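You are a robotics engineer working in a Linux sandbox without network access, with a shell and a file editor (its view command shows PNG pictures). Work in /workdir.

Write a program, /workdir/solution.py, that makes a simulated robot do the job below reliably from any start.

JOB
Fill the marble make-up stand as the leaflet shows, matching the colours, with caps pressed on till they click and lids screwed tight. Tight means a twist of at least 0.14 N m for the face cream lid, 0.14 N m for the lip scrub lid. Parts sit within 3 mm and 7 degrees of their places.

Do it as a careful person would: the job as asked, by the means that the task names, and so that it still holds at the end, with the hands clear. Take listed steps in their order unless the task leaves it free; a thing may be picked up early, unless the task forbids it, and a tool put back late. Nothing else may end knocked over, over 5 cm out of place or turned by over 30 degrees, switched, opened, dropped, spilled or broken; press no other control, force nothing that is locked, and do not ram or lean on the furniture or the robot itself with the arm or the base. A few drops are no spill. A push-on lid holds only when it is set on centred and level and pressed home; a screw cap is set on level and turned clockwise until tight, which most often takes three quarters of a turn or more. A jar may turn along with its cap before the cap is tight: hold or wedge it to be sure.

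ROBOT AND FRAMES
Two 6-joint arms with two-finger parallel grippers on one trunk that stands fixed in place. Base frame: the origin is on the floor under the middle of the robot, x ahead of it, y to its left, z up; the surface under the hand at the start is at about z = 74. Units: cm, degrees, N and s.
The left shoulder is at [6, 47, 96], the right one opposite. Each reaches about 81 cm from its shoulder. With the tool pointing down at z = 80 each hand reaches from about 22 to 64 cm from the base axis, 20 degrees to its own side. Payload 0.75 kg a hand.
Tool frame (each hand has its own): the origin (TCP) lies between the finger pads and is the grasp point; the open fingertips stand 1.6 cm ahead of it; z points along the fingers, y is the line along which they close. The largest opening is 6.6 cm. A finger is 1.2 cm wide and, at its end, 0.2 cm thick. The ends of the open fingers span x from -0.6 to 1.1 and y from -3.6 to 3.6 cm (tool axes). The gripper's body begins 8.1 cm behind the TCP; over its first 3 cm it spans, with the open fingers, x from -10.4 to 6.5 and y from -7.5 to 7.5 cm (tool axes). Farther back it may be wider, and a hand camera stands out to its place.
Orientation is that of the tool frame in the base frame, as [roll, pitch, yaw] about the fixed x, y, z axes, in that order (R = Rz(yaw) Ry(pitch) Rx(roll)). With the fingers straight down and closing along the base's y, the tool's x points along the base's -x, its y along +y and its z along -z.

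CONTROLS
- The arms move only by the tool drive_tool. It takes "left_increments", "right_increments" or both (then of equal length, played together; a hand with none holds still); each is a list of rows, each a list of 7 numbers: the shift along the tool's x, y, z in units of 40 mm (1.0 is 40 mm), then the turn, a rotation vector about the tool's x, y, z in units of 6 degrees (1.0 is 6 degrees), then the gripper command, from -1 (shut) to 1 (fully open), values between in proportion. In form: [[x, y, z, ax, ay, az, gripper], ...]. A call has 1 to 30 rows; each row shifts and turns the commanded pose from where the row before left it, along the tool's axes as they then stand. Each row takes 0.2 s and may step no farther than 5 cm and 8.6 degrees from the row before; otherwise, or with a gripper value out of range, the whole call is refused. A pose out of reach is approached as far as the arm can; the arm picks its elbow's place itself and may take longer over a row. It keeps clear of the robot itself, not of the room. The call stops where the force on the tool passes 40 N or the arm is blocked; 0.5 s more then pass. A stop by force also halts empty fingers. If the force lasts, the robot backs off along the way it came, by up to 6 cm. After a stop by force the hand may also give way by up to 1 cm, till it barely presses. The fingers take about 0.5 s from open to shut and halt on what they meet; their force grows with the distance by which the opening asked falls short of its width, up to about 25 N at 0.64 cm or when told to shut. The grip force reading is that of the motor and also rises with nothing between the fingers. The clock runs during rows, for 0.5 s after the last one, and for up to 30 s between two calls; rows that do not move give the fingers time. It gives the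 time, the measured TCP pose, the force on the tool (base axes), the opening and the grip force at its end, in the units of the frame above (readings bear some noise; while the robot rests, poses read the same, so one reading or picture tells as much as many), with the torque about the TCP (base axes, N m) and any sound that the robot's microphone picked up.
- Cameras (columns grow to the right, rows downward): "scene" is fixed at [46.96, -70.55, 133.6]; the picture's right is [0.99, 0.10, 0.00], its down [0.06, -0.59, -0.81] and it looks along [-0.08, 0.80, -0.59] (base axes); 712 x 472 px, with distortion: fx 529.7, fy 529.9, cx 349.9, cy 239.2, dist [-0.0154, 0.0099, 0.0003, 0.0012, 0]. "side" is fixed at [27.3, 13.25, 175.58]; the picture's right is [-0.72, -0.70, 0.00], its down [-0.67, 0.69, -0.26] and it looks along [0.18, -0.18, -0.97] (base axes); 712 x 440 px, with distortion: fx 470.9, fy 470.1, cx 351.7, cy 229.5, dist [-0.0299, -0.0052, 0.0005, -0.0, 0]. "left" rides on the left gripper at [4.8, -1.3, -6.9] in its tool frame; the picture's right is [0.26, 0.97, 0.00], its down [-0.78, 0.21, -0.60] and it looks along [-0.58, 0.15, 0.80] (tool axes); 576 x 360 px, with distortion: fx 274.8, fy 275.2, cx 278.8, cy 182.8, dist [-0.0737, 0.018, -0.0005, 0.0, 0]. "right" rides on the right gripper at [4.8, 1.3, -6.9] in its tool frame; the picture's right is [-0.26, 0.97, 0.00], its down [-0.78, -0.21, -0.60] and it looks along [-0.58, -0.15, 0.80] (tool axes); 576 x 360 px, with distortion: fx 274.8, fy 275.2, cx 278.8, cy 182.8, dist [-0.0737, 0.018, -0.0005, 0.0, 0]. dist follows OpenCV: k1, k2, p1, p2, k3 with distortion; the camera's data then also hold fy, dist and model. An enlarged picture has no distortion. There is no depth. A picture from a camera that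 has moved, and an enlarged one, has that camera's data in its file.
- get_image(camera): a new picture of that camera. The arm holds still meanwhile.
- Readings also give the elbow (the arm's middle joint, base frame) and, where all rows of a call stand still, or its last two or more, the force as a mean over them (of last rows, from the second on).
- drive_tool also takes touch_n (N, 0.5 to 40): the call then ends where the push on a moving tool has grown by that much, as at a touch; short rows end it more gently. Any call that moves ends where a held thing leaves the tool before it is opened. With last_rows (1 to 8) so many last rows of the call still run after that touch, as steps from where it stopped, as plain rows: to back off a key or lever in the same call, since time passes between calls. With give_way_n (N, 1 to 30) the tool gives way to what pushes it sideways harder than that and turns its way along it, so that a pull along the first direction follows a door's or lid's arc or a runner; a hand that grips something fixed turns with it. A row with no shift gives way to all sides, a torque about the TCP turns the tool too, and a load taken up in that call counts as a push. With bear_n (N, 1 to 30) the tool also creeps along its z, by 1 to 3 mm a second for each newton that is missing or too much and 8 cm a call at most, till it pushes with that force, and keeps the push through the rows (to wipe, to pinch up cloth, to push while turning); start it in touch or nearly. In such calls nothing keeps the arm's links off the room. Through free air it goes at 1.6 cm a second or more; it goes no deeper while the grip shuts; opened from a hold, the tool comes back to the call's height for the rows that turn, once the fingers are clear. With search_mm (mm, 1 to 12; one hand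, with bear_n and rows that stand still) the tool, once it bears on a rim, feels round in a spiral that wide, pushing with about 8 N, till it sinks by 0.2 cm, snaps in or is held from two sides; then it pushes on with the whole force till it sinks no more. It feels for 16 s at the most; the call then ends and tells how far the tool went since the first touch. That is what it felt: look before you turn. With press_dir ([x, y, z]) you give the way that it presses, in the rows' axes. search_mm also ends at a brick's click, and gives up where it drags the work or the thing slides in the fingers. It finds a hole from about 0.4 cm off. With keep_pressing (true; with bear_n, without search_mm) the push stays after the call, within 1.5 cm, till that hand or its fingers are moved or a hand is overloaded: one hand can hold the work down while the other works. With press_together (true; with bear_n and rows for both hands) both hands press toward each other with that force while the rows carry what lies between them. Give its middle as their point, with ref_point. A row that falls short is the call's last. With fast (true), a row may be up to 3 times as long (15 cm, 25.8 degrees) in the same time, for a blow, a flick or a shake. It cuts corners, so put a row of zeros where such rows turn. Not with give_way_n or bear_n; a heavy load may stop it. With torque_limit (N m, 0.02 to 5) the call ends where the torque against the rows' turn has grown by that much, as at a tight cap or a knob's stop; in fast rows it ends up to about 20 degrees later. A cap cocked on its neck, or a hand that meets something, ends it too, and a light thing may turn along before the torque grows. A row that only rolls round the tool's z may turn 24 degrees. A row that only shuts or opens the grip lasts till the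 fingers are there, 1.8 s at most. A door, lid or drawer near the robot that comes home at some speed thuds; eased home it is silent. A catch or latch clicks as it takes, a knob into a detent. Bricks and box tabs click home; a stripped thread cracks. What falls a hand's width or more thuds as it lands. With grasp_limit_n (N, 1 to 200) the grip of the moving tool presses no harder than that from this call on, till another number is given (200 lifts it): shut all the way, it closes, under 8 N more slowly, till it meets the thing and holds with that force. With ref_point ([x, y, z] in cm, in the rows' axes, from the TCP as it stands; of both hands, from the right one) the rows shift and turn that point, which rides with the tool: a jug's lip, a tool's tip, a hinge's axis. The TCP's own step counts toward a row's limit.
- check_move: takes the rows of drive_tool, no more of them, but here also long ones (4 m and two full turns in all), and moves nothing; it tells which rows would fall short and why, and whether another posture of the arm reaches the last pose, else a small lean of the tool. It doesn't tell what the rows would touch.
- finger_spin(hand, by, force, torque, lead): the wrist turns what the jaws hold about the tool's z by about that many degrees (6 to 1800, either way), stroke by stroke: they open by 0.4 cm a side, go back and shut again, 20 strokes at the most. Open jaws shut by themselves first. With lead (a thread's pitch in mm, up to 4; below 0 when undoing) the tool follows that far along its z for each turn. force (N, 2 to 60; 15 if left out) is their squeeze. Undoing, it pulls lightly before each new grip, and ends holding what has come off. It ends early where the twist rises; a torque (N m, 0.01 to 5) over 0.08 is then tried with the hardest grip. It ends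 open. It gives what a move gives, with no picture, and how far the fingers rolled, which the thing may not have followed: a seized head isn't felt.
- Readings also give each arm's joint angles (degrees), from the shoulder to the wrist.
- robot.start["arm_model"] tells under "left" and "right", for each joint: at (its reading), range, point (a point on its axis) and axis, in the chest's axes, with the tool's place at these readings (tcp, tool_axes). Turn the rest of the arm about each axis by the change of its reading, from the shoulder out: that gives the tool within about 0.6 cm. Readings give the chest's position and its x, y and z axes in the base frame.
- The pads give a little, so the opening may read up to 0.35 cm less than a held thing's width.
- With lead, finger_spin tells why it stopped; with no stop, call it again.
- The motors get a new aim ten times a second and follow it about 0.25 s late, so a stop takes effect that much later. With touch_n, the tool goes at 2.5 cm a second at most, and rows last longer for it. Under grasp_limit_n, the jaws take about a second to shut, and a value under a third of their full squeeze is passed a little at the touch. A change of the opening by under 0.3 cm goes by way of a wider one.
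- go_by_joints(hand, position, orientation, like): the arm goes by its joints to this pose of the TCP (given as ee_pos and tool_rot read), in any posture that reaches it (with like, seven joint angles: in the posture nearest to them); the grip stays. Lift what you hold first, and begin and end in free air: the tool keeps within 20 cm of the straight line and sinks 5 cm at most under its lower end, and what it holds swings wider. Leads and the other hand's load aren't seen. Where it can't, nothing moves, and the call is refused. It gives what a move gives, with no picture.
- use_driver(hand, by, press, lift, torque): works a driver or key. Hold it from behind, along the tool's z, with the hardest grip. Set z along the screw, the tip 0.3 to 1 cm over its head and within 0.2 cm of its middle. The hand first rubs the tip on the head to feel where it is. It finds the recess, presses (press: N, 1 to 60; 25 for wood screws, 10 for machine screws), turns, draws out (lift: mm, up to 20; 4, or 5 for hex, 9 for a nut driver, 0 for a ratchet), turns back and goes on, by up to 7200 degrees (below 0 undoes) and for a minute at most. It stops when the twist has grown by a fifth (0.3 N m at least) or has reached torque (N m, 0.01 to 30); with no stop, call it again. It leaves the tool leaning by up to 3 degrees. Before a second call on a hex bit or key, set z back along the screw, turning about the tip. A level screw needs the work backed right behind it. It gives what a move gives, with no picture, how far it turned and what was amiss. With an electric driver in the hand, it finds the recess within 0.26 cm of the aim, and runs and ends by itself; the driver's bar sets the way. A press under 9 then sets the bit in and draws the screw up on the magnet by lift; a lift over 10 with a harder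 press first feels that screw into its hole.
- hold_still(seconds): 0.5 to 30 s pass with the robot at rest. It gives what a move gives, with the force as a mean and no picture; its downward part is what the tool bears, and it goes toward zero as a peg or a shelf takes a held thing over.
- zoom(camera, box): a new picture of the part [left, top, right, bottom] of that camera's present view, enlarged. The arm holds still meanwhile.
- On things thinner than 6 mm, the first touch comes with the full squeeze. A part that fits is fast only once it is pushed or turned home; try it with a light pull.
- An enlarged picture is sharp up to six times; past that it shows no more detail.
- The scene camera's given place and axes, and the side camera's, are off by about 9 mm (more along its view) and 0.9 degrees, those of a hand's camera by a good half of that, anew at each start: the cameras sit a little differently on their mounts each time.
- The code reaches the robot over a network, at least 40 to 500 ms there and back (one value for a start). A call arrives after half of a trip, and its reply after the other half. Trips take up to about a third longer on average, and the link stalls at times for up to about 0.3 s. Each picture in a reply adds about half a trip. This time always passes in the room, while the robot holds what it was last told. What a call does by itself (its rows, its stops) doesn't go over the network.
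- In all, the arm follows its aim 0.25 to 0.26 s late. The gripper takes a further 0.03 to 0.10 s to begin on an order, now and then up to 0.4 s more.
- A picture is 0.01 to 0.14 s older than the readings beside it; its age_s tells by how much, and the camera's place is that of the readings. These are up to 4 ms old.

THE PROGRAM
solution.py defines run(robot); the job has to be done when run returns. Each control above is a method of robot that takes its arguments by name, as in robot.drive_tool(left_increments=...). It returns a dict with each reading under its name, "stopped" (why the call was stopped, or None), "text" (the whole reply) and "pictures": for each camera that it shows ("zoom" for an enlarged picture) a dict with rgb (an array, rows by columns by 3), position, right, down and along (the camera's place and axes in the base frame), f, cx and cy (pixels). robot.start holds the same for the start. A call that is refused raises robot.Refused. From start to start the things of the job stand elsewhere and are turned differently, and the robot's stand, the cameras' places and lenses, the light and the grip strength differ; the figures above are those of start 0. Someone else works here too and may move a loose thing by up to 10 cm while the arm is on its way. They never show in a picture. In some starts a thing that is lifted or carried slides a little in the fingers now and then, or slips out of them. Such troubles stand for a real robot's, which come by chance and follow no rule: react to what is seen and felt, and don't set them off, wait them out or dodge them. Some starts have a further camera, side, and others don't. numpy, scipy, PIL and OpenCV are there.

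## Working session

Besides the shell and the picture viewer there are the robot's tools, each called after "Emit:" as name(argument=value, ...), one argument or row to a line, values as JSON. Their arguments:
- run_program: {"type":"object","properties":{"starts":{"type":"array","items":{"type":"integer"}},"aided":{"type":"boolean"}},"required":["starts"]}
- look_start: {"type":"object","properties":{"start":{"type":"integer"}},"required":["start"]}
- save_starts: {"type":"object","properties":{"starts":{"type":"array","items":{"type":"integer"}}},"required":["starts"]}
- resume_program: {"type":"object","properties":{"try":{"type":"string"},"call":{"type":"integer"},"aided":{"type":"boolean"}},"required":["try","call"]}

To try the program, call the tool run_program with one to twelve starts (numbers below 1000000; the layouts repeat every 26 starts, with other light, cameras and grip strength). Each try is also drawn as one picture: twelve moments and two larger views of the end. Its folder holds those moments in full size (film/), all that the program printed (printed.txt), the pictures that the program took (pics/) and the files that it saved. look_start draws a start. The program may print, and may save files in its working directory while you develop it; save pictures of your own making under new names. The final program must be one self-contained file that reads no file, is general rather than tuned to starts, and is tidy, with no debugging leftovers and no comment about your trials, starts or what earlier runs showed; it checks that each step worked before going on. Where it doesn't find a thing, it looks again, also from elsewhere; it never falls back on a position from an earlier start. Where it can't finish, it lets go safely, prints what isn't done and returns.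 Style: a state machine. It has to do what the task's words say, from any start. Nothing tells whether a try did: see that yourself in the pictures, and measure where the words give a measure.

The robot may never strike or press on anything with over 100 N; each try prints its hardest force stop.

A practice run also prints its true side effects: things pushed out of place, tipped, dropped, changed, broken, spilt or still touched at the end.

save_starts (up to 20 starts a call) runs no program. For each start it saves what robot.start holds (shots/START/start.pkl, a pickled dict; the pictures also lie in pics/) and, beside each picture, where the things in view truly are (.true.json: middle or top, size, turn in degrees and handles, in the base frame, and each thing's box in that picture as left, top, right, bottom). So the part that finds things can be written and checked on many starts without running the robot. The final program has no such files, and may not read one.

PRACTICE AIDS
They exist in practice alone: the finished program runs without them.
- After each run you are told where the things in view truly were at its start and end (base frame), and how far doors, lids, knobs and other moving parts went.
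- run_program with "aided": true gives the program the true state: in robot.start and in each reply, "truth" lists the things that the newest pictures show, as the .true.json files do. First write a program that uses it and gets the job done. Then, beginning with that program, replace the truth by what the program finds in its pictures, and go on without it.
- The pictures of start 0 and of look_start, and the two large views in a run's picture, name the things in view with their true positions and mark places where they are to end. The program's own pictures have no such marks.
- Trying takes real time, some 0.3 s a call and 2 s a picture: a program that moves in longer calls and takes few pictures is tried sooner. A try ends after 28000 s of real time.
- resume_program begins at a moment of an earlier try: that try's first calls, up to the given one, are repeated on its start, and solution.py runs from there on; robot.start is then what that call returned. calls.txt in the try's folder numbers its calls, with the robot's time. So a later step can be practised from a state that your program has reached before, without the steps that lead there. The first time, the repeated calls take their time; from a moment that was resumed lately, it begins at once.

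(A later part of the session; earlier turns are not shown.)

```bash
cd /workdir && wc -l src/* && cat src/70_plan.py
```

```text
    18 src/00_head.py
    99 src/10_geometry.py
    89 src/20_shapes.py
   298 src/30_vision.py
    53 src/40_kinematics.py
   242 src/50_arm.py
   113 src/55_stand.py
   363 src/60_scene.py
    57 src/65_sighting.py
   303 src/70_plan.py
   561 src/80_job.py
  2196 total


# ------------------------------------------------------------------ planning

PAD = np.array([0.3, 0.0, 0.8])     # the middle between the fingertips, in the tool frame
TRAVEL_Z = TABLE_Z + 11.0           # a carried part's foot is lifted this high
LEAST_LIFT = 5.5
PLATFORM_X, PLATFORM_Z = 23.0, 84.0
MOST_TILT = 61                      # degrees between the fingers and the vertical
EASY = 7.0                          # a way that costs less than this is taken at once
RELAY = (37.0, 0.0)                 # both hands reach this spot well


def box_points(xs, ys, zs, spacing):
    axes = [np.linspace(a, b, int((b - a) / spacing) + 2) for a, b in (xs, ys, zs)]
    return np.array(list(itertools.product(*axes)))


def hand_points(arm, opening):
    """Points on the hand, and how much room each of them needs."""
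    points = []
    for z in (1.46, 0.8, 0, -1, -2, -3, -4.5, -6, -7.5):
        x0, x1, y0, y1 = (np.interp(-z, [-f[0] for f in FINGER], [f[k] for f in FINGER]) for k in range(1, 5))
        points += [(x, side * (opening / 2 + y), z) for side in (1, -1)
                   for x, y in ((x0, y0), (x1, y0), (x0, y1), (x1, y1), ((x0 + x1) / 2, y1))]
    camera = -1.3 * arm.sign
    points = np.vstack([points, box_points((-2.2, 2.2), (-7.5, 7.5), (-11, -8.1), 2.3),
                        box_points((3.6, 6.5), (camera - 2.2, camera + 2.2), (-9.5, -6.3), 2.3),
                        box_points((-10.4, -5.5), (-2.4, 2.4), (-14.5, -9.5), 2.6),
                        box_points((-3.5, 3.5), (-3, 3), (-19, -12), 4)])
    return points, np.minimum(0.1 + 0.06 * (1.46 - points[:, 2]), 0.7)


class Obstacles:
    """What the hand must keep off, with the parts as upright cylinders."""

    def __init__(self, scene, *without, foreseen=()):
        self.to_stand, self.to_leaflet = inverse(scene.stand), inverse(scene.leaflet)
        things = [(part, part.pose) for part in scene.known(*without)]
        things += [(part, scene.goal_of(part)) for part in foreseen]
        self.posts = np.array([(0, 0, 0, 0)] + [post for thing in things for post in self.posts_of(*thing)])

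    @staticmethod
    def posts_of(part, T):
        size = part.size
        top = part.heights(T)[1]
        if not plumb(T):
            along = np.clip(np.linspace(0, size.height, 5), 0.6, size.height - 0.6)
            return [(x, y, size.radius, top) for x, y, _ in apply(T, np.outer(along, UP))]
        if part.kind == "pot" and lean(T) < 90:
            corners = apply(T, [(x, y, 2.9) for x in (-1.1, 1.1) for y in (-1.1, 1.1)])
            return [(x, y, 1.3, z) for x, y, z in corners] + [(*T[:2, 3], 1.5, top)]
        return [(*T[:2, 3], size.radius, top)]

    def room(self, points, needs):
        """The least room that the points have to spare: above the table and the stand, and from all else."""
        local = apply(self.to_stand, points)
        beside = (np.abs(local[:, :2]) - STAND_HALF).max(axis=1) - 0.25
        floor = np.minimum(local[:, 2], np.maximum(beside, local[:, 2] - STAND_HEIGHT))
        across = norm(points[:, None, :2] - self.posts[:, :2], axis=2) - self.posts[:, 2] - 0.2
        posts = np.maximum(across, points[:, 2:] - self.posts[:, 3] - 0.1).min(axis=1)
        u, v, z = apply(self.to_leaflet, points).T
        leaflet = np.maximum(np.abs(u) - LEAFLET_HALF - 2, z * np.sin(LEAFLET_LEAN) - v * np.cos(LEAFLET_LEAN) - 0.5)
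        platform = np.maximum(points[:, 0] - PLATFORM_X, points[:, 2] - PLATFORM_Z)
        return (floor - needs).min(), (np.minimum(posts, np.minimum(leaflet, platform)) - needs).min()


Hold = namedtuple("Hold", "cost tool")
# One move of a part by one hand: to its goal (halt is None), or to a halt on the way.
Leg = namedtuple("Leg", "cost part arm grip pick put halt")


def grasp(grip, pose, turn, tilt):
    """The tool's pose for holding a part, turned and tilted by degrees against the part's axis."""
    R = pose[:3, :3] @ tool_axes(radians(turn), radians(tilt))
    return frame(R, apply(pose, UP * grip.height) - R @ PAD)


def lifted(arm, part, pose, tool):
    """The tool's pose straight above, at the height for carrying; a fallen part gets room for being turned."""
    low = part.heights(pose)[0] if lean(pose) < 15 else apply(tool, PAD)[2] - 0.8 * part.size.height
    return arm.within_reach(shifted(tool, UP * max(TRAVEL_Z - low, LEAST_LIFT)))


def hold_cost(arm, obstacles, hand, tool, leeway=0.0):
    """How awkward a pose of the hand is; None where it can't be had."""
    tilt = 180 - lean(tool)
    if tilt > MOST_TILT + 20 * leeway:
        return None
    q = arm.joints_for(tool)
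    margin = joint_margin(q)
    if margin < -5 * leeway:
        return None
    elbow = arm.elbow_at(shifted(tool, UP * LEAST_LIFT))
    if elbow < (LEAST_ELBOW if leeway else EASY_ELBOW):
        return None
    floor, room = obstacles.room(apply(tool, hand[0]), hand[1])
    if min(floor, room) < -leeway:
        return None
    camera_on_top = tool[2, 0] > 0.1
    return (4 * np.exp(-room / 0.7) + 2.5 * np.exp(-margin / 15) + 1.5 * np.exp((EASY_ELBOW - elbow) / 7)
            + (q[3] / 1.2) ** 2 + (q[5] / 2.2) ** 2 + (tilt / 45) ** 2 + 2 * camera_on_top)


def holds(arms, obstacles, grips, pose, shunned=()):
    """For each arm, grip and tilt against the part's axis, the best way to hold a part in this pose.

    Ways like the shunned ones, which have failed before, count as more awkward."""
    best = {}
    tilts = [tilt for tilt in range(-175, 181, 5) if abs(abs(tilt) - lean(pose)) <= MOST_TILT]
    for arm, grip in itertools.product(arms, grips):
        hand = hand_points(arm, grip.opening)
        for tilt, turn in itertools.product(tilts, range(0, 360, 180 if lying(pose) else grip.pitch)):
            tool, key = grasp(grip, pose, turn, tilt), (arm, grip, tilt)
            cost = hold_cost(arm, obstacles, hand, tool)
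            if cost is not None:
                cost += sum(other is arm and np.sum(T[:3, :3] * tool[:3, :3]) > 2.8 for other, T in shunned)
                best[key] = min(best.get(key, Hold(np.inf, None)), Hold(cost, tool), key=lambda hold: hold.cost)
    return best


def best_leg(part, picks, puts, halt=None, further=0.0):
    """The cheapest leg between two poses of a part; further is the cost of the rest of its way."""
    legs = [Leg(pick.cost + puts[key].cost + further, part, *key[:2], pick.tool, puts[key].tool, halt)
            for key, pick in picks.items() if key in puts]
    return cheapest(legs)


def cheapest(legs):
    return min(filter(None, legs), key=lambda leg: leg.cost, default=None)


def free_spots(scene, part, parking):
    """Spots with room around them: within both hands' reach, or for parking, well away from there."""
    obstacles = Obstacles(scene, part)
    points = np.array([(x, y, TABLE_Z) for x in np.arange(33, 56, 1.5) for y in np.arange(-36, 37, 1.5)])
    room = (norm(points[:, None, :2] - obstacles.posts[:, :2], axis=2) - obstacles.posts[:, 2]).min(axis=1)
    off_stand = (np.abs(apply(obstacles.to_stand, points)[:, :2]) - STAND_HALF).max(axis=1)
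    room, away = np.minimum(room, off_stand + 1), norm(points[:, :2] - RELAY, axis=1)
    if parking:
        merit = np.minimum(room, 8) + 0.3 * np.minimum(np.minimum(away, off_stand + 4), 16)
        merit -= 0.03 * norm(points - part.last, axis=1)
    else:
        merit = np.minimum(room, 8) - 0.2 * away
    spots = []
    for k in np.argsort(-merit):
        if len(spots) < 3 and room[k] > 4 and all(norm(points[k] - spot) > 4 for spot in spots):
            spots.append(points[k])
    return spots


def halts(scene, part, fallen=False, parking=False):
    """Poses for setting a part down. A fallen one may be laid down again, in a better way for standing it up."""
    spots = free_spots(scene, part, parking)
    poses = [standing(*spot, yaw) for spot in spots for yaw in radians([0, 30, 60] if part.kind == "pot" else [0])]
    if fallen:
        poses += [part.laid(spot, yaw) for spot in spots[:2] for yaw in radians(range(0, 360, 30))]
    return poses


def plan(arms, scene, part, parking=False):
    """The first leg of the best way to bring a part to its goal; for parking, that leg ends out of the way."""
    obstacles, grips = Obstacles(scene, part), part.grips
    picks = holds(arms, obstacles, grips, part.pose, part.shunned)
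    if not picks:
        return None
    puts = holds(arms, Obstacles(scene, part, part.base), grips[:1], scene.goal_of(part), part.shunned)
    direct = None if parking else best_leg(part, picks, puts)
    if direct and direct.cost < EASY:
        return direct
    stops = [(halt, holds(arms, obstacles, grips, halt)) for halt in halts(scene, part, part.fallen, parking)]
    onward = [best_leg(part, ways, puts) for _, ways in stops]

    def by_halt(start):
        return cheapest(best_leg(part, start, ways, halt, leg.cost + 1)
                        for (halt, ways), leg in zip(stops, onward) if leg)
    for _ in range(3 if part.fallen else 0):
        onward = [cheapest([leg, by_halt(ways)]) for (_, ways), leg in zip(stops, onward)]
    if parking and not any(onward):
        return cheapest(best_leg(part, picks, ways, halt) for halt, ways in stops)
    return cheapest([direct, by_halt(picks)])


def ease(arms, obstacles, part):
    """The cost of the easiest way to take hold of a part."""
    return min((hold.cost for hold in holds(arms, obstacles, part.grips, part.pose).values()), default=np.inf)


def gets_hemmed_in(arms, scene, part):
    """Whether the parts that go into the stand before this one will stand in the way of picking it up."""
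    earlier = [other for other in scene.parts if STEPS.index(other.kind) < STEPS.index(part.kind)]
    if all(other.placed for other in earlier) or not scene.over_stand(part.middle(), 14):
        return False
    later = ease(arms, Obstacles(scene, *scene.parts, foreseen=earlier), part)
    return later > EASY and ease(arms, Obstacles(scene, part), part) < min(EASY, later - 2)


def clearing(arms, scene, part):
    """A leg that parks a loose neighbour which is in the way of a part or of its goal."""
    ends = (part.middle(), scene.goal_of(part)[:3, 3])

    def gap(other):
        return min(norm((other.middle() - end)[:2]) for end in ends)
    near = sorted((other for other in scene.known(part) if other.wanted and gap(other) < 15), key=gap)
    for count in (1, 2):
        for others in itertools.combinations(near[:4], count):
            poses = [other.pose for other in others]
            for other in others:
                other.pose = None
            helps = plan(arms, scene, part)
            for other, pose in zip(others, poses):
                other.pose = pose
            leg = helps and cheapest(plan(arms, scene, other, parking=True) for other in others)
            if leg:
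                return leg
    return None


def tool_for(arm, obstacles, part, grip, held, goal, near):
    """A pose of the tool, close to another, that puts the held part at its goal, leaning as little as can be."""
    now = near @ held
    R = align(now[:3, 2], goal[:3, 2]) @ now[:3, :3]
    if part.kind == "pot":
        R = R @ rot_z(wrap(heading(R.T @ goal[:3, 0]), np.pi / 2))
    hand = hand_points(arm, grip.opening)
    spins = [0] if lying(goal) else range(-180, 180, 90 if part.kind == "pot" else 10)
    for spin, tip in sorted(itertools.product(spins, range(-4, 5)), key=lambda x: abs(x[0]) + 12 * abs(x[1])):
        tool = frame(R @ rot_z(radians(spin)), goal[:3, 3]) @ inverse(held)
        tool = turned(tool, rot_vec(radians(tip) * tool[:3, 1]), goal[:3, 3])
        if hold_cost(arm, obstacles, hand, tool, leeway=0.4) is not None:
            return tool
    return None


def lookout(watcher, scene, busy, target):
    """A pose from which a hand's camera sees a point from the side, on a way clear of the other arm."""
    hand = apply(busy.pose, hand_points(busy, busy.opening)[0])
    column = cKDTree(np.vstack([hand + UP * z for z in (-9, -6, -3, 0, 4)]))
    links = cKDTree(busy.links(busy.q))
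    points, needs = hand_points(watcher, WIDEST)
    obstacles = Obstacles(scene)

    def cost(T):
        sight = (apply(T, watcher.mount()[:3, 3]) - target)[:2]
        return 3 * (sight @ (busy.pose[1, 1], -busy.pose[0, 1]) / norm(sight)) ** 2

    def free(q):
        own = apply(watcher.pose_at(q), points)
        return (own[:, 2].min() > TRAVEL_Z + 1 and obstacles.room(own, needs)[1] > 2
                and min(column.query(own)[0].min(), links.query(own)[0].min() - 4,
                        column.query(watcher.links(q))[0].min() - 4) > 6)
    gazes = [(watcher.gaze(target, swing, tilt, distance), distance / 20 + abs(tilt - 35) / 30 + abs(swing - 10) / 80)
             for swing, tilt, distance in itertools.product(range(-40, 61, 20), (25, 35, 45), (28, 34, 40, 48))]
    for T, _ in sorted(gazes, key=lambda gaze: cost(gaze[0]) + gaze[1]):
        if watcher.margin(T) > 2 and all(map(free, np.linspace(watcher.joints_for(T), watcher.q, 10))):
            return T
    return None


def has_room(arm, scene, T):
    points, needs = hand_points(arm, WIDEST)
    return scene.leaflet is None or min(Obstacles(scene).room(apply(T, points), needs)) > 1.5


def end_gazes(arms, scene, part):
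    """For each arm and each end of a part, the pose that faces it best, the best first; and whether it is the top."""
    obstacles, best = Obstacles(scene, part), {}
    for is_top, arm, swing, tilt in itertools.product((True, False), arms, range(-80, 81, 20), (10, 25, 40)):
        end = apply(part.pose, UP * part.size.height * is_top)
        T = arm.reachable_gaze(end, swing, tilt, 26)
        if T is not None and has_room(arm, scene, T):
            sight = apply(T, arm.mount()[:3, 3]) - end
            sight /= norm(sight)
            square = sight @ part.pose[:3, 2] * (1 if is_top else -1)
            free = min(obstacles.room(end + np.outer(np.arange(1, 15, 0.5), sight), 0)) > 0
            if free and square > best.get((arm, is_top), (0.35,))[0]:
                best[arm, is_top] = (square, arm, T, is_top)
    return [gaze[1:] for gaze in sorted(best.values(), key=lambda gaze: -gaze[0])]


def free_turn(arm, obstacles, grip, centre):
    """By how many degrees the hand can turn a lid clockwise from where it is."""
    hand = hand_points(arm, grip.opening)
    for degrees in (10, 20, 30):
        if hold_cost(arm, obstacles, hand, turned(arm.pose, rot_z(radians(-degrees)), centre), leeway=0.4) is None:
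            return degrees - 10
    return 30


def stroke_for(arm, obstacles, part, pose):
    """The tool's pose at the start of the easiest stroke for screwing a lid on, and the stroke's degrees."""
    grip = part.size.grips[0]
    hand = hand_points(arm, grip.opening)
    upright = frame(p=pose[:3, 3])
    best = (np.inf, None, 0)
    for tilt in range(0, MOST_TILT, 5):
        tools = [grasp(grip, upright, turn, tilt) for turn in range(0, 360, 10)]
        costs = [hold_cost(arm, obstacles, hand, tool) for tool in tools]
        for start, steps in itertools.product(range(36), (3, 6)):
            arc = [costs[start - k] for k in range(steps + 1)]
            if None not in arc and max(arc) + 6 / steps < best[0]:
                best = (max(arc) + 6 / steps, tools[start], 10 * steps)
    return best[1:]
```

```bash
cd /workdir && cat an40.py && cat runs/022_start14/printed.txt && cat runs/022_start22/printed.txt
```

```text
from dev import *
class R: pass
LEAF={0:(70.2,10.6,-75),1:(68,15,-92.5),2:(71.7,1,-87),3:(73.4,1,-87),4:(72.8,11.5,-76),5:(70.1,8.6,-85),6:(74.6,0,-83),7:(73.5,8.8,-91),8:(73,9,-85),9:(70.2,14,-81),10:(76.4,5.7,-88),11:(75.9,12.5,-94),12:(70.4,14,-86)}
def layout(k):
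    r=R();r.start=pickle.load(open(f'shots/{k}/start.pkl','rb'));arms=[Arm(r,h) for h in('left','right')]
    TR=sum((json.load(open(f))['things'] for f in glob.glob(f'shots/{k}/pics/*.true.json')),[])
    sc=Scene();sc.colours=STICK_COLOURS+POT_COLOURS;sc.stand=tp(TR,'marble make-up stand');sc.leaflet=standing(*LEAF[k][:2],74,radians(LEAF[k][2]))
    for p in sc.parts:
        try: p.pose=tp(TR,tname(p))
        except IndexError: pass
    return arms,sc
def sim(k,prep=None):
    arms,sc=layout(k);t0=time.time();out=[]
    if prep: prep(sc)
    job=Job.__new__(Job);job.arms,job.scene,job.part=arms,sc,None
    for n in range(60):
        leg=job.next_leg()
        if leg is None: break
        p=job.part=leg.part;tl=np.degrees(np.arctan2(-(leg.pick[2,0]),-leg.pick[2,2]))
        out.append(p.colour[:3]+p.kind[:3]+f':{leg.arm.side[0]}{tl:.0f}'+(f'({leg.cost:.0f})' if leg.halt is None else f'>{leg.halt[0,3]:.0f},{leg.halt[1,3]:.0f}'+'L'*int(lying(leg.halt))))
        sc.note(p,sc.goal_of(p) if leg.halt is None else leg.halt,leg.halt is None)
    print(k,' '.join(out),'UNDONE',[p.name for p in sc.parts if not p.placed],round(time.time()-t0),flush=True)
if __name__=='__main__':
  for k in map(int,sys.argv[1:]): sim(k)
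Not done: brush
Not done: yellow pot, yellow lid
```

```bash
cd /workdir && cat src/80_job.py
```

```text
# ------------------------------------------------------------------- the job

TABLE_SPOTS = [(37, 4), (38, 26), (52, 27), (66, 22), (58, 41)]
# Swing, tilt and distance of the first look at something, and of the next ones.
OUTLOOKS = [(10, 5, 34), (45, 20, 30), (-30, 20, 30), (20, 35, 38)]
CLOSE_OUTLOOKS = [(45, 35, 20), (10, 10, 22), (-35, 30, 20)]
# Where later tries at putting a part in aim, beside its measured place.
ASIDE = [(0, 0), (0, 0), (-0.12, 0), (0.12, 0), (0, 0.12), (0, -0.12), (0, 0)]
# How far a part may stay above its seat when it is let go.
SHORT_OF_SEAT = {"lipstick": 0.7, "pot": 1.05, "lid": 0.45, "brush": 0.7}
CLICK_FORCE = 28.0
# Readings of the wrist's twist in N m: with the lid turning freely it shows the wrist's
# friction, about 0.1; the lid is tight where it is 0.14 above that, and twice that is safe.
LID_SNUG, LID_FIRM, LID_TIGHT = 0.17, 0.33, 0.42
USUAL_TURN = 270
MOST_MISHAPS = 80


class State(Enum):
    MEASURE = auto()
    CHOOSE = auto()
    SEARCH = auto()
    EXAMINE = auto()
    PICK = auto()
    CARRY = auto()
    AIM = auto()
    PUT = auto()
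    TIGHTEN = auto()
    RELEASE = auto()
    CHECK = auto()
    RECOVER = auto()
    REVISIT = auto()
    SET_DOWN = auto()
    INSPECT = auto()
    FINISH = auto()


class Job:
    """The state machine: each state has a method of its name that returns the next state."""

    def __init__(self, robot):
        self.arms = [Arm(robot, side) for side in ("left", "right")]
        self.scene = Scene()
        self.part = self.leg = self.held = self.tool = self.failed = None
        self.watching = self.righting = self.secured = False
        self.tries = self.mishaps = self.inspections = 0

    def run(self):
        state = State.MEASURE
        while state:
            try:
                DEBUG.state(self, state)
                state = getattr(self, state.name.lower())()
            except Exception as error:      # whatever went wrong, the hands must end safe
                DEBUG.trouble(error)
                print(f"{state.name.lower()}, {self.part.name if self.part else 'start'}: {error}")
                self.mishaps += 1
                if state is State.FINISH:
                    break
                if state is not State.RECOVER:
                    self.failed = state
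                    if self.part:
                        self.part.troubles += 1
                state = State.RECOVER if self.mishaps < MOST_MISHAPS else State.FINISH
        undone = [part.name for part in self.scene.parts if not part.placed]
        print("Not done: " + ", ".join(undone) if undone else "The stand is filled.")

    # -- helpers

    @property
    def arm(self):
        return self.leg.arm

    @property
    def watcher(self):
        return self.arms[1 - self.arms.index(self.arm)]

    def goal(self):
        return self.scene.goal_of(self.part) if self.leg.halt is None else self.leg.halt

    def entry(self):
        return self.part.size.entry if self.leg.halt is None else 0.0

    def base(self):
        return self.part.base if self.leg.halt is None else None

    def rise(self, arm):
        """Takes a hand straight up out of the way of things."""
        low = apply(arm.pose, hand_points(arm, arm.opening)[0])[:, 2].min()
        if low < TRAVEL_Z:
            arm.slide(arm.within_reach(shifted(arm.pose, UP * (TRAVEL_Z + 1 - low))))

    def rest(self, arm):
        T = frame(tool_axes(0, 0), (32, arm.sign * 46, TABLE_Z + 26))
        if arm.wrist_flipped:
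            arm.slide(arm.within_reach(shifted(arm.pose, UP * max(0, TABLE_Z + 26 - arm.pose[2, 3]))))
            arm.unflip(T)
        if norm(arm.pose[:3, 3] - T[:3, 3]) > 4:
            self.rise(arm)
            arm.travel(T)

    def make_way(self, arm):
        self.rest(self.arms[1 - self.arms.index(arm)])
        if arm.wrist_flipped:
            self.rest(arm)
        self.rise(arm)

    def go_to_look(self, arm, T):
        self.make_way(arm)
        arm.grip = WIDEST
        arm.travel(T)

    def nearer_first(self, point):
        return sorted(self.arms, key=lambda arm: -arm.sign * point[1])

    def view_of(self, arm, point, outlook):
        """A picture of the surroundings of a point, in a list; none where the arm can't get there."""
        T = arm.reachable_gaze(np.asarray(point, float), *outlook)
        if T is None or not has_room(arm, self.scene, T):
            return []
        self.go_to_look(arm, T)
        return [arm.look()]

    def table_views(self, arm, outlook):
        return [v for x, y in TABLE_SPOTS for v in self.view_of(arm, (x, y * arm.sign, TABLE_Z), outlook)]

    def side_views(self, part):
        middle = part.middle(self.scene.goal_of(part))
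        return [view for arm in self.arms for view in self.view_of(arm, middle, (20, 30, 24))]

    def calibrate(self, arm):
        """Measures an arm's errors against its fingers and the stand; returns the views of the stand."""
        scene = self.scene
        for target, swing in itertools.product(((52, 5), (50, 15), (50, -5), (42, 5)), (25, 0)):
            gauge, views = Gauge(arm), []
            arm.travel(arm.reachable_gaze(np.array([*target, TABLE_Z + STAND_HEIGHT]), swing, 12, 38))
            for width in (2.2, WIDEST):
                arm.open_to(width)
                views.append(arm.look())
            if gauge.add_fingers(views):
                arm.register(views[1])
                if gauge.add_first(views[1], scene.colours):
                    break
        else:
            raise Trouble("the stand isn't to be seen")
        for swing, tilt, distance, roll, aside in MEASURING_VIEWS:
            target = apply(gauge.stand(gauge.x), (-aside * arm.sign, -1, STAND_HEIGHT))
            T = arm.reachable_gaze(target, swing, tilt, distance, roll)
            if T is not None:
                arm.travel(T)
                gauge.add(arm.look())
        if len(gauge.views) < 6:
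            raise Trouble("too few pictures of the stand agree")
        gauge.refit()
        if scene.stand is None:
            scene.stand = gauge.stand(gauge.x)
        arm.base = scene.stand @ inverse(gauge.stand(gauge.x)) @ arm.base
        for view in gauge.views:
            arm.register(view)
        return gauge.views

    def verify(self, view, least=LIKE_ENOUGH):
        if not self.scene.confirm([view], self.part, least):
            raise Trouble("it is no longer there")

    def tell_ends(self, part):
        """Makes out which end of a cap or lid is the open one."""
        part.right_way /= 2
        for arm, T, is_top in end_gazes(self.arms, self.scene, part):
            self.go_to_look(arm, T)
            view = arm.look(arm.box_around(part.middle(), 4))
            closed = self.scene.closed(view, part, part.pose if is_top else part.flipped(part.pose))
            part.right_way += closed if is_top else -closed
            if abs(part.right_way) > 0.7:
                break
        if part.right_way < 0:
            part.pose, part.right_way = part.flipped(part.pose), -part.right_way

    def let_go(self, arm, opening):
        """Lowers what a hand holds till it bears on something, and opens the fingers."""
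        arm.lower(shifted(arm.pose, -20 * UP), PAD, slack=0.1)
        arm.ease_off()
        arm.open_to(opening)

    def sight(self):
        """Measures how the part sits in the hand and where it is to go."""
        scene, part, arm, watcher = self.scene, self.part, self.arm, self.watcher
        if not arm.holds_something():
            raise Trouble("it has slipped out")
        low, high = self.goal()[:3, 3] + UP * self.entry(), apply(arm.pose @ self.held, UP * 2)
        views = [arm.look()]
        if self.watching:
            views.append(watcher.look(watcher.box_around((low + high) / 2, max(7, norm(high - low) / 2 + 3))))
        sighting = Sighting(scene, views, part, self.held, self.base())
        shares = sighting.fit()
        if self.leg.halt is None and (shares[0] or 0) < 0.45 and self.watching:
            if not scene.find_stand(watcher.look()):
                raise Trouble("the stand isn't to be seen")
            shares = sighting.fit()
        if (shares[1] or 0) < 0.55:
            sighting.search()
            shares = sighting.fit()
        if (shares[1] or 0) < 0.3:
            raise Trouble("it can't be made out in the fingers")
        self.held = sighting.slipped(sighting.x[3:9])
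        if self.leg.halt is None:
            pose = part.base and sighting.base_pose(sighting.x)
            scene.move_stand(sighting.stand(sighting.x))
            if part.base:
                part.base.pose = pose
        self.tool = self.pose_for_putting(self.tool)

    def pose_for_putting(self, near):
        obstacles = Obstacles(self.scene, self.part, self.base())
        tool = tool_for(self.arm, obstacles, self.part, self.leg.grip, self.held, self.goal(), near)
        if tool is None:
            raise Trouble("it sits too askew in the fingers")
        return tool

    def regrip(self, start, centre):
        """Lets go of a lid on its thread and takes it anew in the pose start."""
        part, arm, grip = self.part, self.arm, self.leg.grip
        arm.open_to(grip.opening)
        turn = wrap(heading(start[:, 1]) - heading(arm.pose[:, 1]))
        miss = untwist(inverse(turned(arm.pose, rot_z(turn), centre)) @ start)
        if abs(turn) < radians(75) and norm(miss[:3]) < 1.2 and norm(miss[3:]) < radians(8):
            arm.slide(shifted(arm.pose, UP * 1.2))
            arm.swing(centre, np.degrees(turn))
        else:
            self.make_way(arm)
            arm.travel(lifted(arm, part, self.goal(), start))
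            arm.slide(shifted(start, UP * 2.5))
        if not arm.lower(start, PAD, 0.05) and arm.offset(start, PAD)[2] > 0.45:
            raise Trouble("the fingers meet something")
        arm.ease_off()
        arm.centre(start, PAD, 0.08, -0.1)
        arm.open_to(0)
        self.held = inverse(arm.pose) @ self.goal()
        if abs(arm.opening - grip.width) > 0.5:
            raise Trouble("the fingers haven't got it")

    def seat_of(self, part, views):
        """The pose in which the views show a part in or just over its place, and whether it is seated."""
        scene, goal = self.scene, self.scene.goal_of(part)
        masks = [scene.clear_for(view, part, goal) for view in views]
        poses = [shifted(goal, UP * z) for z in np.arange(0, part.size.entry + 0.2, 0.3)]
        pose = max(poses, key=lambda pose: scene.likeness(views, part, pose, masks) or 0)
        pose = scene.refine(views, part, pose, 0.1, 0.3, 0.05)
        mark = scene.likeness(views, part, pose, masks)
        off = untwist(inverse(goal) @ pose)
        DEBUG.seat(views, part, pose, mark, off)
        if (mark or 0) < 0.45:
            return None, False
        return pose, norm(off[:2]) < 0.3 and off[2] < 0.25 and lean(pose) < 6

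    def next_leg(self):
        """The next move: for the earliest step that isn't done, unless something must be moved out of the way first."""
        arms, scene = self.arms, self.scene
        todo = [part for part in scene.known() if part.wanted]
        for part in todo:
            leg = not part.parkings and gets_hemmed_in(arms, scene, part) and plan(arms, scene, part, parking=True)
            if leg:
                part.parkings += 1
                return leg
        for kind in STEPS:
            ready = [part for part in todo if part.kind == kind and (part.base is None or part.base.placed)]
            legs = []
            for part in sorted(ready, key=lambda part: part is not self.part):
                legs.append(plan(arms, scene, part))
                if legs[-1] and legs[-1].cost < EASY + 2:
                    break
            if any(legs):
                return cheapest(legs)
            for part in ready:
                leg = clearing(arms, scene, part)
                if leg and leg.part.parkings < 3:
                    leg.part.parkings += 1
                    return leg
        return None

    # -- states

    def measure(self):
        scene, stand_views, table_views = self.scene, [], []
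        for arm in self.arms:
            self.make_way(arm)
            stand_views += self.calibrate(arm)
            scene.colours = read_labels(stand_views, scene.stand)
            table_views += self.table_views(arm, OUTLOOKS[0])
        scene.find_leaflet(stand_views + table_views)
        scene.spot(table_views)
        return State.CHOOSE

    def choose(self):
        scene = self.scene
        self.leg = self.held = None
        for part in scene.known():
            if part.doubtful:
                self.part = part
                return State.EXAMINE
        for part in scene.parts:
            if part.pose is None and part.wanted and part.searches < 2 * len(OUTLOOKS):
                self.part = part
                return State.SEARCH
        self.leg = self.next_leg()
        if self.leg is None:
            return State.INSPECT
        self.part = self.leg.part
        return State.PICK

    def search(self):
        scene, part = self.scene, self.part
        outlook = OUTLOOKS[part.searches % len(OUTLOOKS)]
        if part.searches == len(OUTLOOKS):
            part.decoys = []
        part.searches += 1
        arms = self.nearer_first(part.last)
        scene.spot(self.view_of(arms[0], part.last, outlook), fallen=True)
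        for arm in arms:
            if part.pose is None:
                scene.spot(self.table_views(arm, outlook), fallen=True)
        return State.CHOOSE

    def examine(self):
        scene, part = self.scene, self.part
        part.doubtful, middle = False, part.middle()
        near, far = self.nearer_first(middle)
        views = self.view_of(far, middle, (10, 35, 22))
        views += [view for outlook in CLOSE_OUTLOOKS for view in self.view_of(near, middle, outlook)]
        scene.note(part, scene.study(views, part))
        if part.pose is None:
            part.decoys.append(middle)
            return State.CHOOSE
        if part.searches:
            scene.review(views, part)
        part.searches, part.decoys = 0, []
        if part.base:
            self.tell_ends(part)
        return State.CHOOSE

    def pick(self):
        scene, part, arm, grip = self.scene, self.part, self.arm, self.leg.grip
        planned, self.righting = part.pose, part.fallen

        def tool():
            change = part.pose @ inverse(planned)
            if part.kind == "pot" or not plumb(planned):
                return change @ self.leg.pick
            return shifted(self.leg.pick, part.pose[:3, 3] - planned[:3, 3])
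        self.make_way(arm)
        arm.grip = grip.opening
        above = lifted(arm, part, planned, tool())
        arm.travel(arm.within_reach(shifted(above, -3 * above[:3, 2])))
        view = arm.look()
        self.verify(view)
        if scene.update(view, part):
            raise Trouble("things around it have been moved")
        arm.slide(lifted(arm, part, part.pose, tool()))
        arm.slide(shifted(tool(), UP * (part.heights(part.pose)[1] + 2.3 - apply(tool(), PAD)[2])))
        self.verify(arm.look())
        if not arm.lower(tool(), PAD, 0.05) and arm.offset(tool(), PAD)[2] > 0.45:
            scene.note(part, None)
            raise Trouble("the fingers meet something")
        arm.ease_off()
        arm.centre(tool(), PAD, 0.12, -0.1)
        self.verify(arm.look(), 0.3)      # between the fingers it is in their shadow
        arm.open_to(grip.width + 0.2)
        arm.open_to(0)
        DEBUG.hand(self, "shut")
        self.held = inverse(arm.pose) @ part.pose
        self.held[1, 3] -= apply(self.held, UP * grip.height)[1]
        scene.note(part, None)
        if not -0.7 < arm.opening - grip.width < 0.3:
            self.held = None
            raise Trouble("the fingers haven't got it")
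        arm.slide(lifted(arm, part, arm.pose @ self.held, arm.pose))
        return State.CARRY

    def carry(self):
        arm, goal = self.arm, self.goal()
        self.watching = self.secured = False
        self.rest(self.watcher)
        self.tool = self.pose_for_putting(self.leg.put)
        arm.travel(lifted(arm, self.part, goal, self.tool))
        post = lookout(self.watcher, self.scene, arm, goal[:3, 3] + UP * (self.entry() + 2))
        if post is not None:
            self.watcher.grip = WIDEST
            self.watcher.travel(post)
            self.watching = True
        self.sight()
        self.tries = 0
        return State.AIM

    def aim(self):
        self.arm.slide(shifted(self.tool, UP * (self.entry() + 2.2)))
        self.sight()
        return State.PUT

    def put(self):
        part, arm, entry, foot = self.part, self.arm, self.entry(), self.held[:3, 3]
        tool = shifted(self.tool, (*ASIDE[self.tries], 0))
        if arm.offset(tool, foot)[2] < entry + 1.2 or norm(arm.offset(tool, foot)[:2]) > 1:
            arm.slide(shifted(tool, UP * (entry + 2.2)))
        arm.heard = ""
        arm.lower(tool, foot, entry + 0.35)
        if self.leg.halt is None:
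            arm.centre(tool, foot, 0.07, entry + 0.1)
        DEBUG.hand(self, "gate")
        arm.lower(tool, foot, entry - 0.3)
        arm.lower(tool, foot, -0.6, slack=0.1)
        short = arm.offset(tool, foot)[2]
        DEBUG.hand(self, "down")
        if self.leg.halt is not None:
            done = short < 0.35
        elif part.kind == "cap":
            while short < 0.6 and arm.push < CLICK_FORCE and not arm.clicked() and arm.offset(tool, foot)[2] > -0.5:
                arm.nudge(tool, foot, 0.3, slack=0.05)
            DEBUG.hand(self, "pressed")
            done = arm.clicked()
        else:
            done = short < SHORT_OF_SEAT[part.kind]
        arm.ease_off()
        self.secured = done
        if done:
            return State.TIGHTEN if part.kind == "lid" and self.leg.halt is None else State.RELEASE
        self.tries += 1
        if self.tries == len(ASIDE):
            raise Trouble("it doesn't go in")
        arm.slide(shifted(arm.pose, UP * (entry + 3.5 - short)))
        return State.AIM

    def tighten(self):
        part, arm, goal = self.part, self.arm, self.goal()
        obstacles, centre = Obstacles(self.scene, part, part.base), goal[:3, 3]
        start, stroke = stroke_for(arm, obstacles, part, shifted(goal, UP * 0.15))
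        if start is None:
            raise Trouble("there is no room for turning it")
        self.rest(self.watcher)
        self.watching = self.secured = False
        left = free_turn(arm, obstacles, self.leg.grip, centre) if arm.holds_something() else 0
        total = firm = wary = 0
        while not self.secured and total < 1100:
            if left <= 0:
                self.regrip(start, centre)
                left = stroke
            step = min(left, 3 if arm.roll_torque > LID_SNUG or total < wary else 10)
            arm.swing(centre, -step)
            left, total, firm = left - step, total + step, firm + step * (arm.roll_torque > LID_FIRM)
            DEBUG.turn(self, total)
            if arm.roll_torque > LID_TIGHT or firm > 45:
                # A lid that feels tight too soon has to feel so again in a new grip.
                self.secured = total > USUAL_TURN or total <= wary
                left, firm, wary = 0, 0, total + 15
                arm.swing(centre, 1.5)
        if self.secured:
            return State.RELEASE
        part.troubles += 1
        return State.SET_DOWN

    def release(self):
        part, arm, pose, home = self.part, self.arm, self.goal(), self.leg.halt is None
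        arm.open_to(self.leg.grip.opening)
        self.held = None
        self.scene.note(part, pose, placed=home)
        part.doubtful = self.righting and not home
        part.troubles += not home
        arm.slide(lifted(arm, part, pose, arm.pose))
        DEBUG.hand(self, "away")
        return State.CHECK if home else State.CHOOSE

    def check(self):
        scene, part, watcher = self.scene, self.part, self.watcher
        pose, seated = None, False
        if self.watching:
            pose, seated = self.seat_of(part, [watcher.look(watcher.box_around(part.middle(), 7))])
        if not seated:
            pose, seated = self.seat_of(part, self.side_views(part))
        if seated and (self.secured or not part.base):
            return State.CHOOSE
        scene.note(part, pose)
        if part.base and self.secured and pose is not None:
            part.troubles = MOST_TROUBLES     # lifting it would pull its base out
        raise Trouble("it isn't seated")

    def recover(self):
        scene, part = self.scene, self.part
        if scene.leaflet is None:
            return State.MEASURE if self.mishaps < 3 else State.FINISH
        if self.leg is None:
            return State.CHOOSE
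        arm, on_thread = self.arm, self.failed is State.TIGHTEN
        part.shunned.append((arm, self.leg.pick if self.failed is State.PICK else self.leg.put))
        if self.held is not None and arm.holds_something() and not on_thread:
            return State.SET_DOWN
        arm.open_to(self.leg.grip.opening)
        self.rise(arm)
        if on_thread and part.wanted:
            return State.REVISIT
        if self.held is None:
            return State.CHOOSE
        self.held, part.last = None, apply(arm.pose, PAD) * (1, 1, 0) + UP * TABLE_Z
        if self.leg.halt is None and norm((part.last - self.goal()[:3, 3])[:2]) < 3:
            scene.note(part, self.goal(), placed=True)
            return State.CHECK
        return State.CHOOSE

    def revisit(self):
        views = self.side_views(self.part)
        pose, _ = self.seat_of(self.part, views)
        if pose is not None and lean(pose) < 6:
            return State.TIGHTEN
        if not self.seat_of(self.part.base, views)[1]:
            self.scene.note(self.part.base, None)
        return State.CHOOSE

    def set_down(self):
        scene, part, arm, grip = self.scene, self.part, self.arm, self.leg.grip
        arm.ease_off()
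        arm.slide(lifted(arm, part, arm.pose @ self.held, arm.pose))
        self.rest(self.watcher)
        self.watching, obstacles = False, Obstacles(scene, part)
        as_held = [part.resting((arm.pose @ self.held)[:3, :3], spot) for spot in free_spots(scene, part, False)]
        for halt in halts(scene, part, fallen=True) + as_held:
            tool = tool_for(arm, obstacles, part, grip, self.held, halt, arm.pose)
            if tool is not None:
                arm.travel(lifted(arm, part, halt, tool))
                arm.slide(shifted(tool, UP * 3.5))
                break
        self.let_go(arm, grip.opening)
        scene.note(part, arm.pose @ self.held)
        self.held, part.doubtful = None, True
        self.rise(arm)
        return State.CHOOSE

    def inspect(self):
        scene = self.scene
        self.part = None
        self.inspections += 1
        middle = apply(scene.stand, UP * STAND_HEIGHT)
        views = [v for arm in self.arms for swing in (0, 35) for v in self.view_of(arm, middle, (swing, 25, 30))]
        amiss = False
        for part in scene.parts:
            mark = scene.shown(views, part, part.pose) if part.placed else None
            DEBUG.say("final", part.name, mark)
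            if mark is not None and mark < 0.3:
                scene.note(part, None)
                amiss = True
        return State.CHOOSE if amiss and self.inspections < 3 else State.FINISH

    def finish(self):
        for arm in self.arms:
            if arm.holds_something():
                self.let_go(arm, min(WIDEST, arm.opening + 1.4))
        for arm in self.arms:
            self.rest(arm)


def run(robot):
    Job(robot).run()
```

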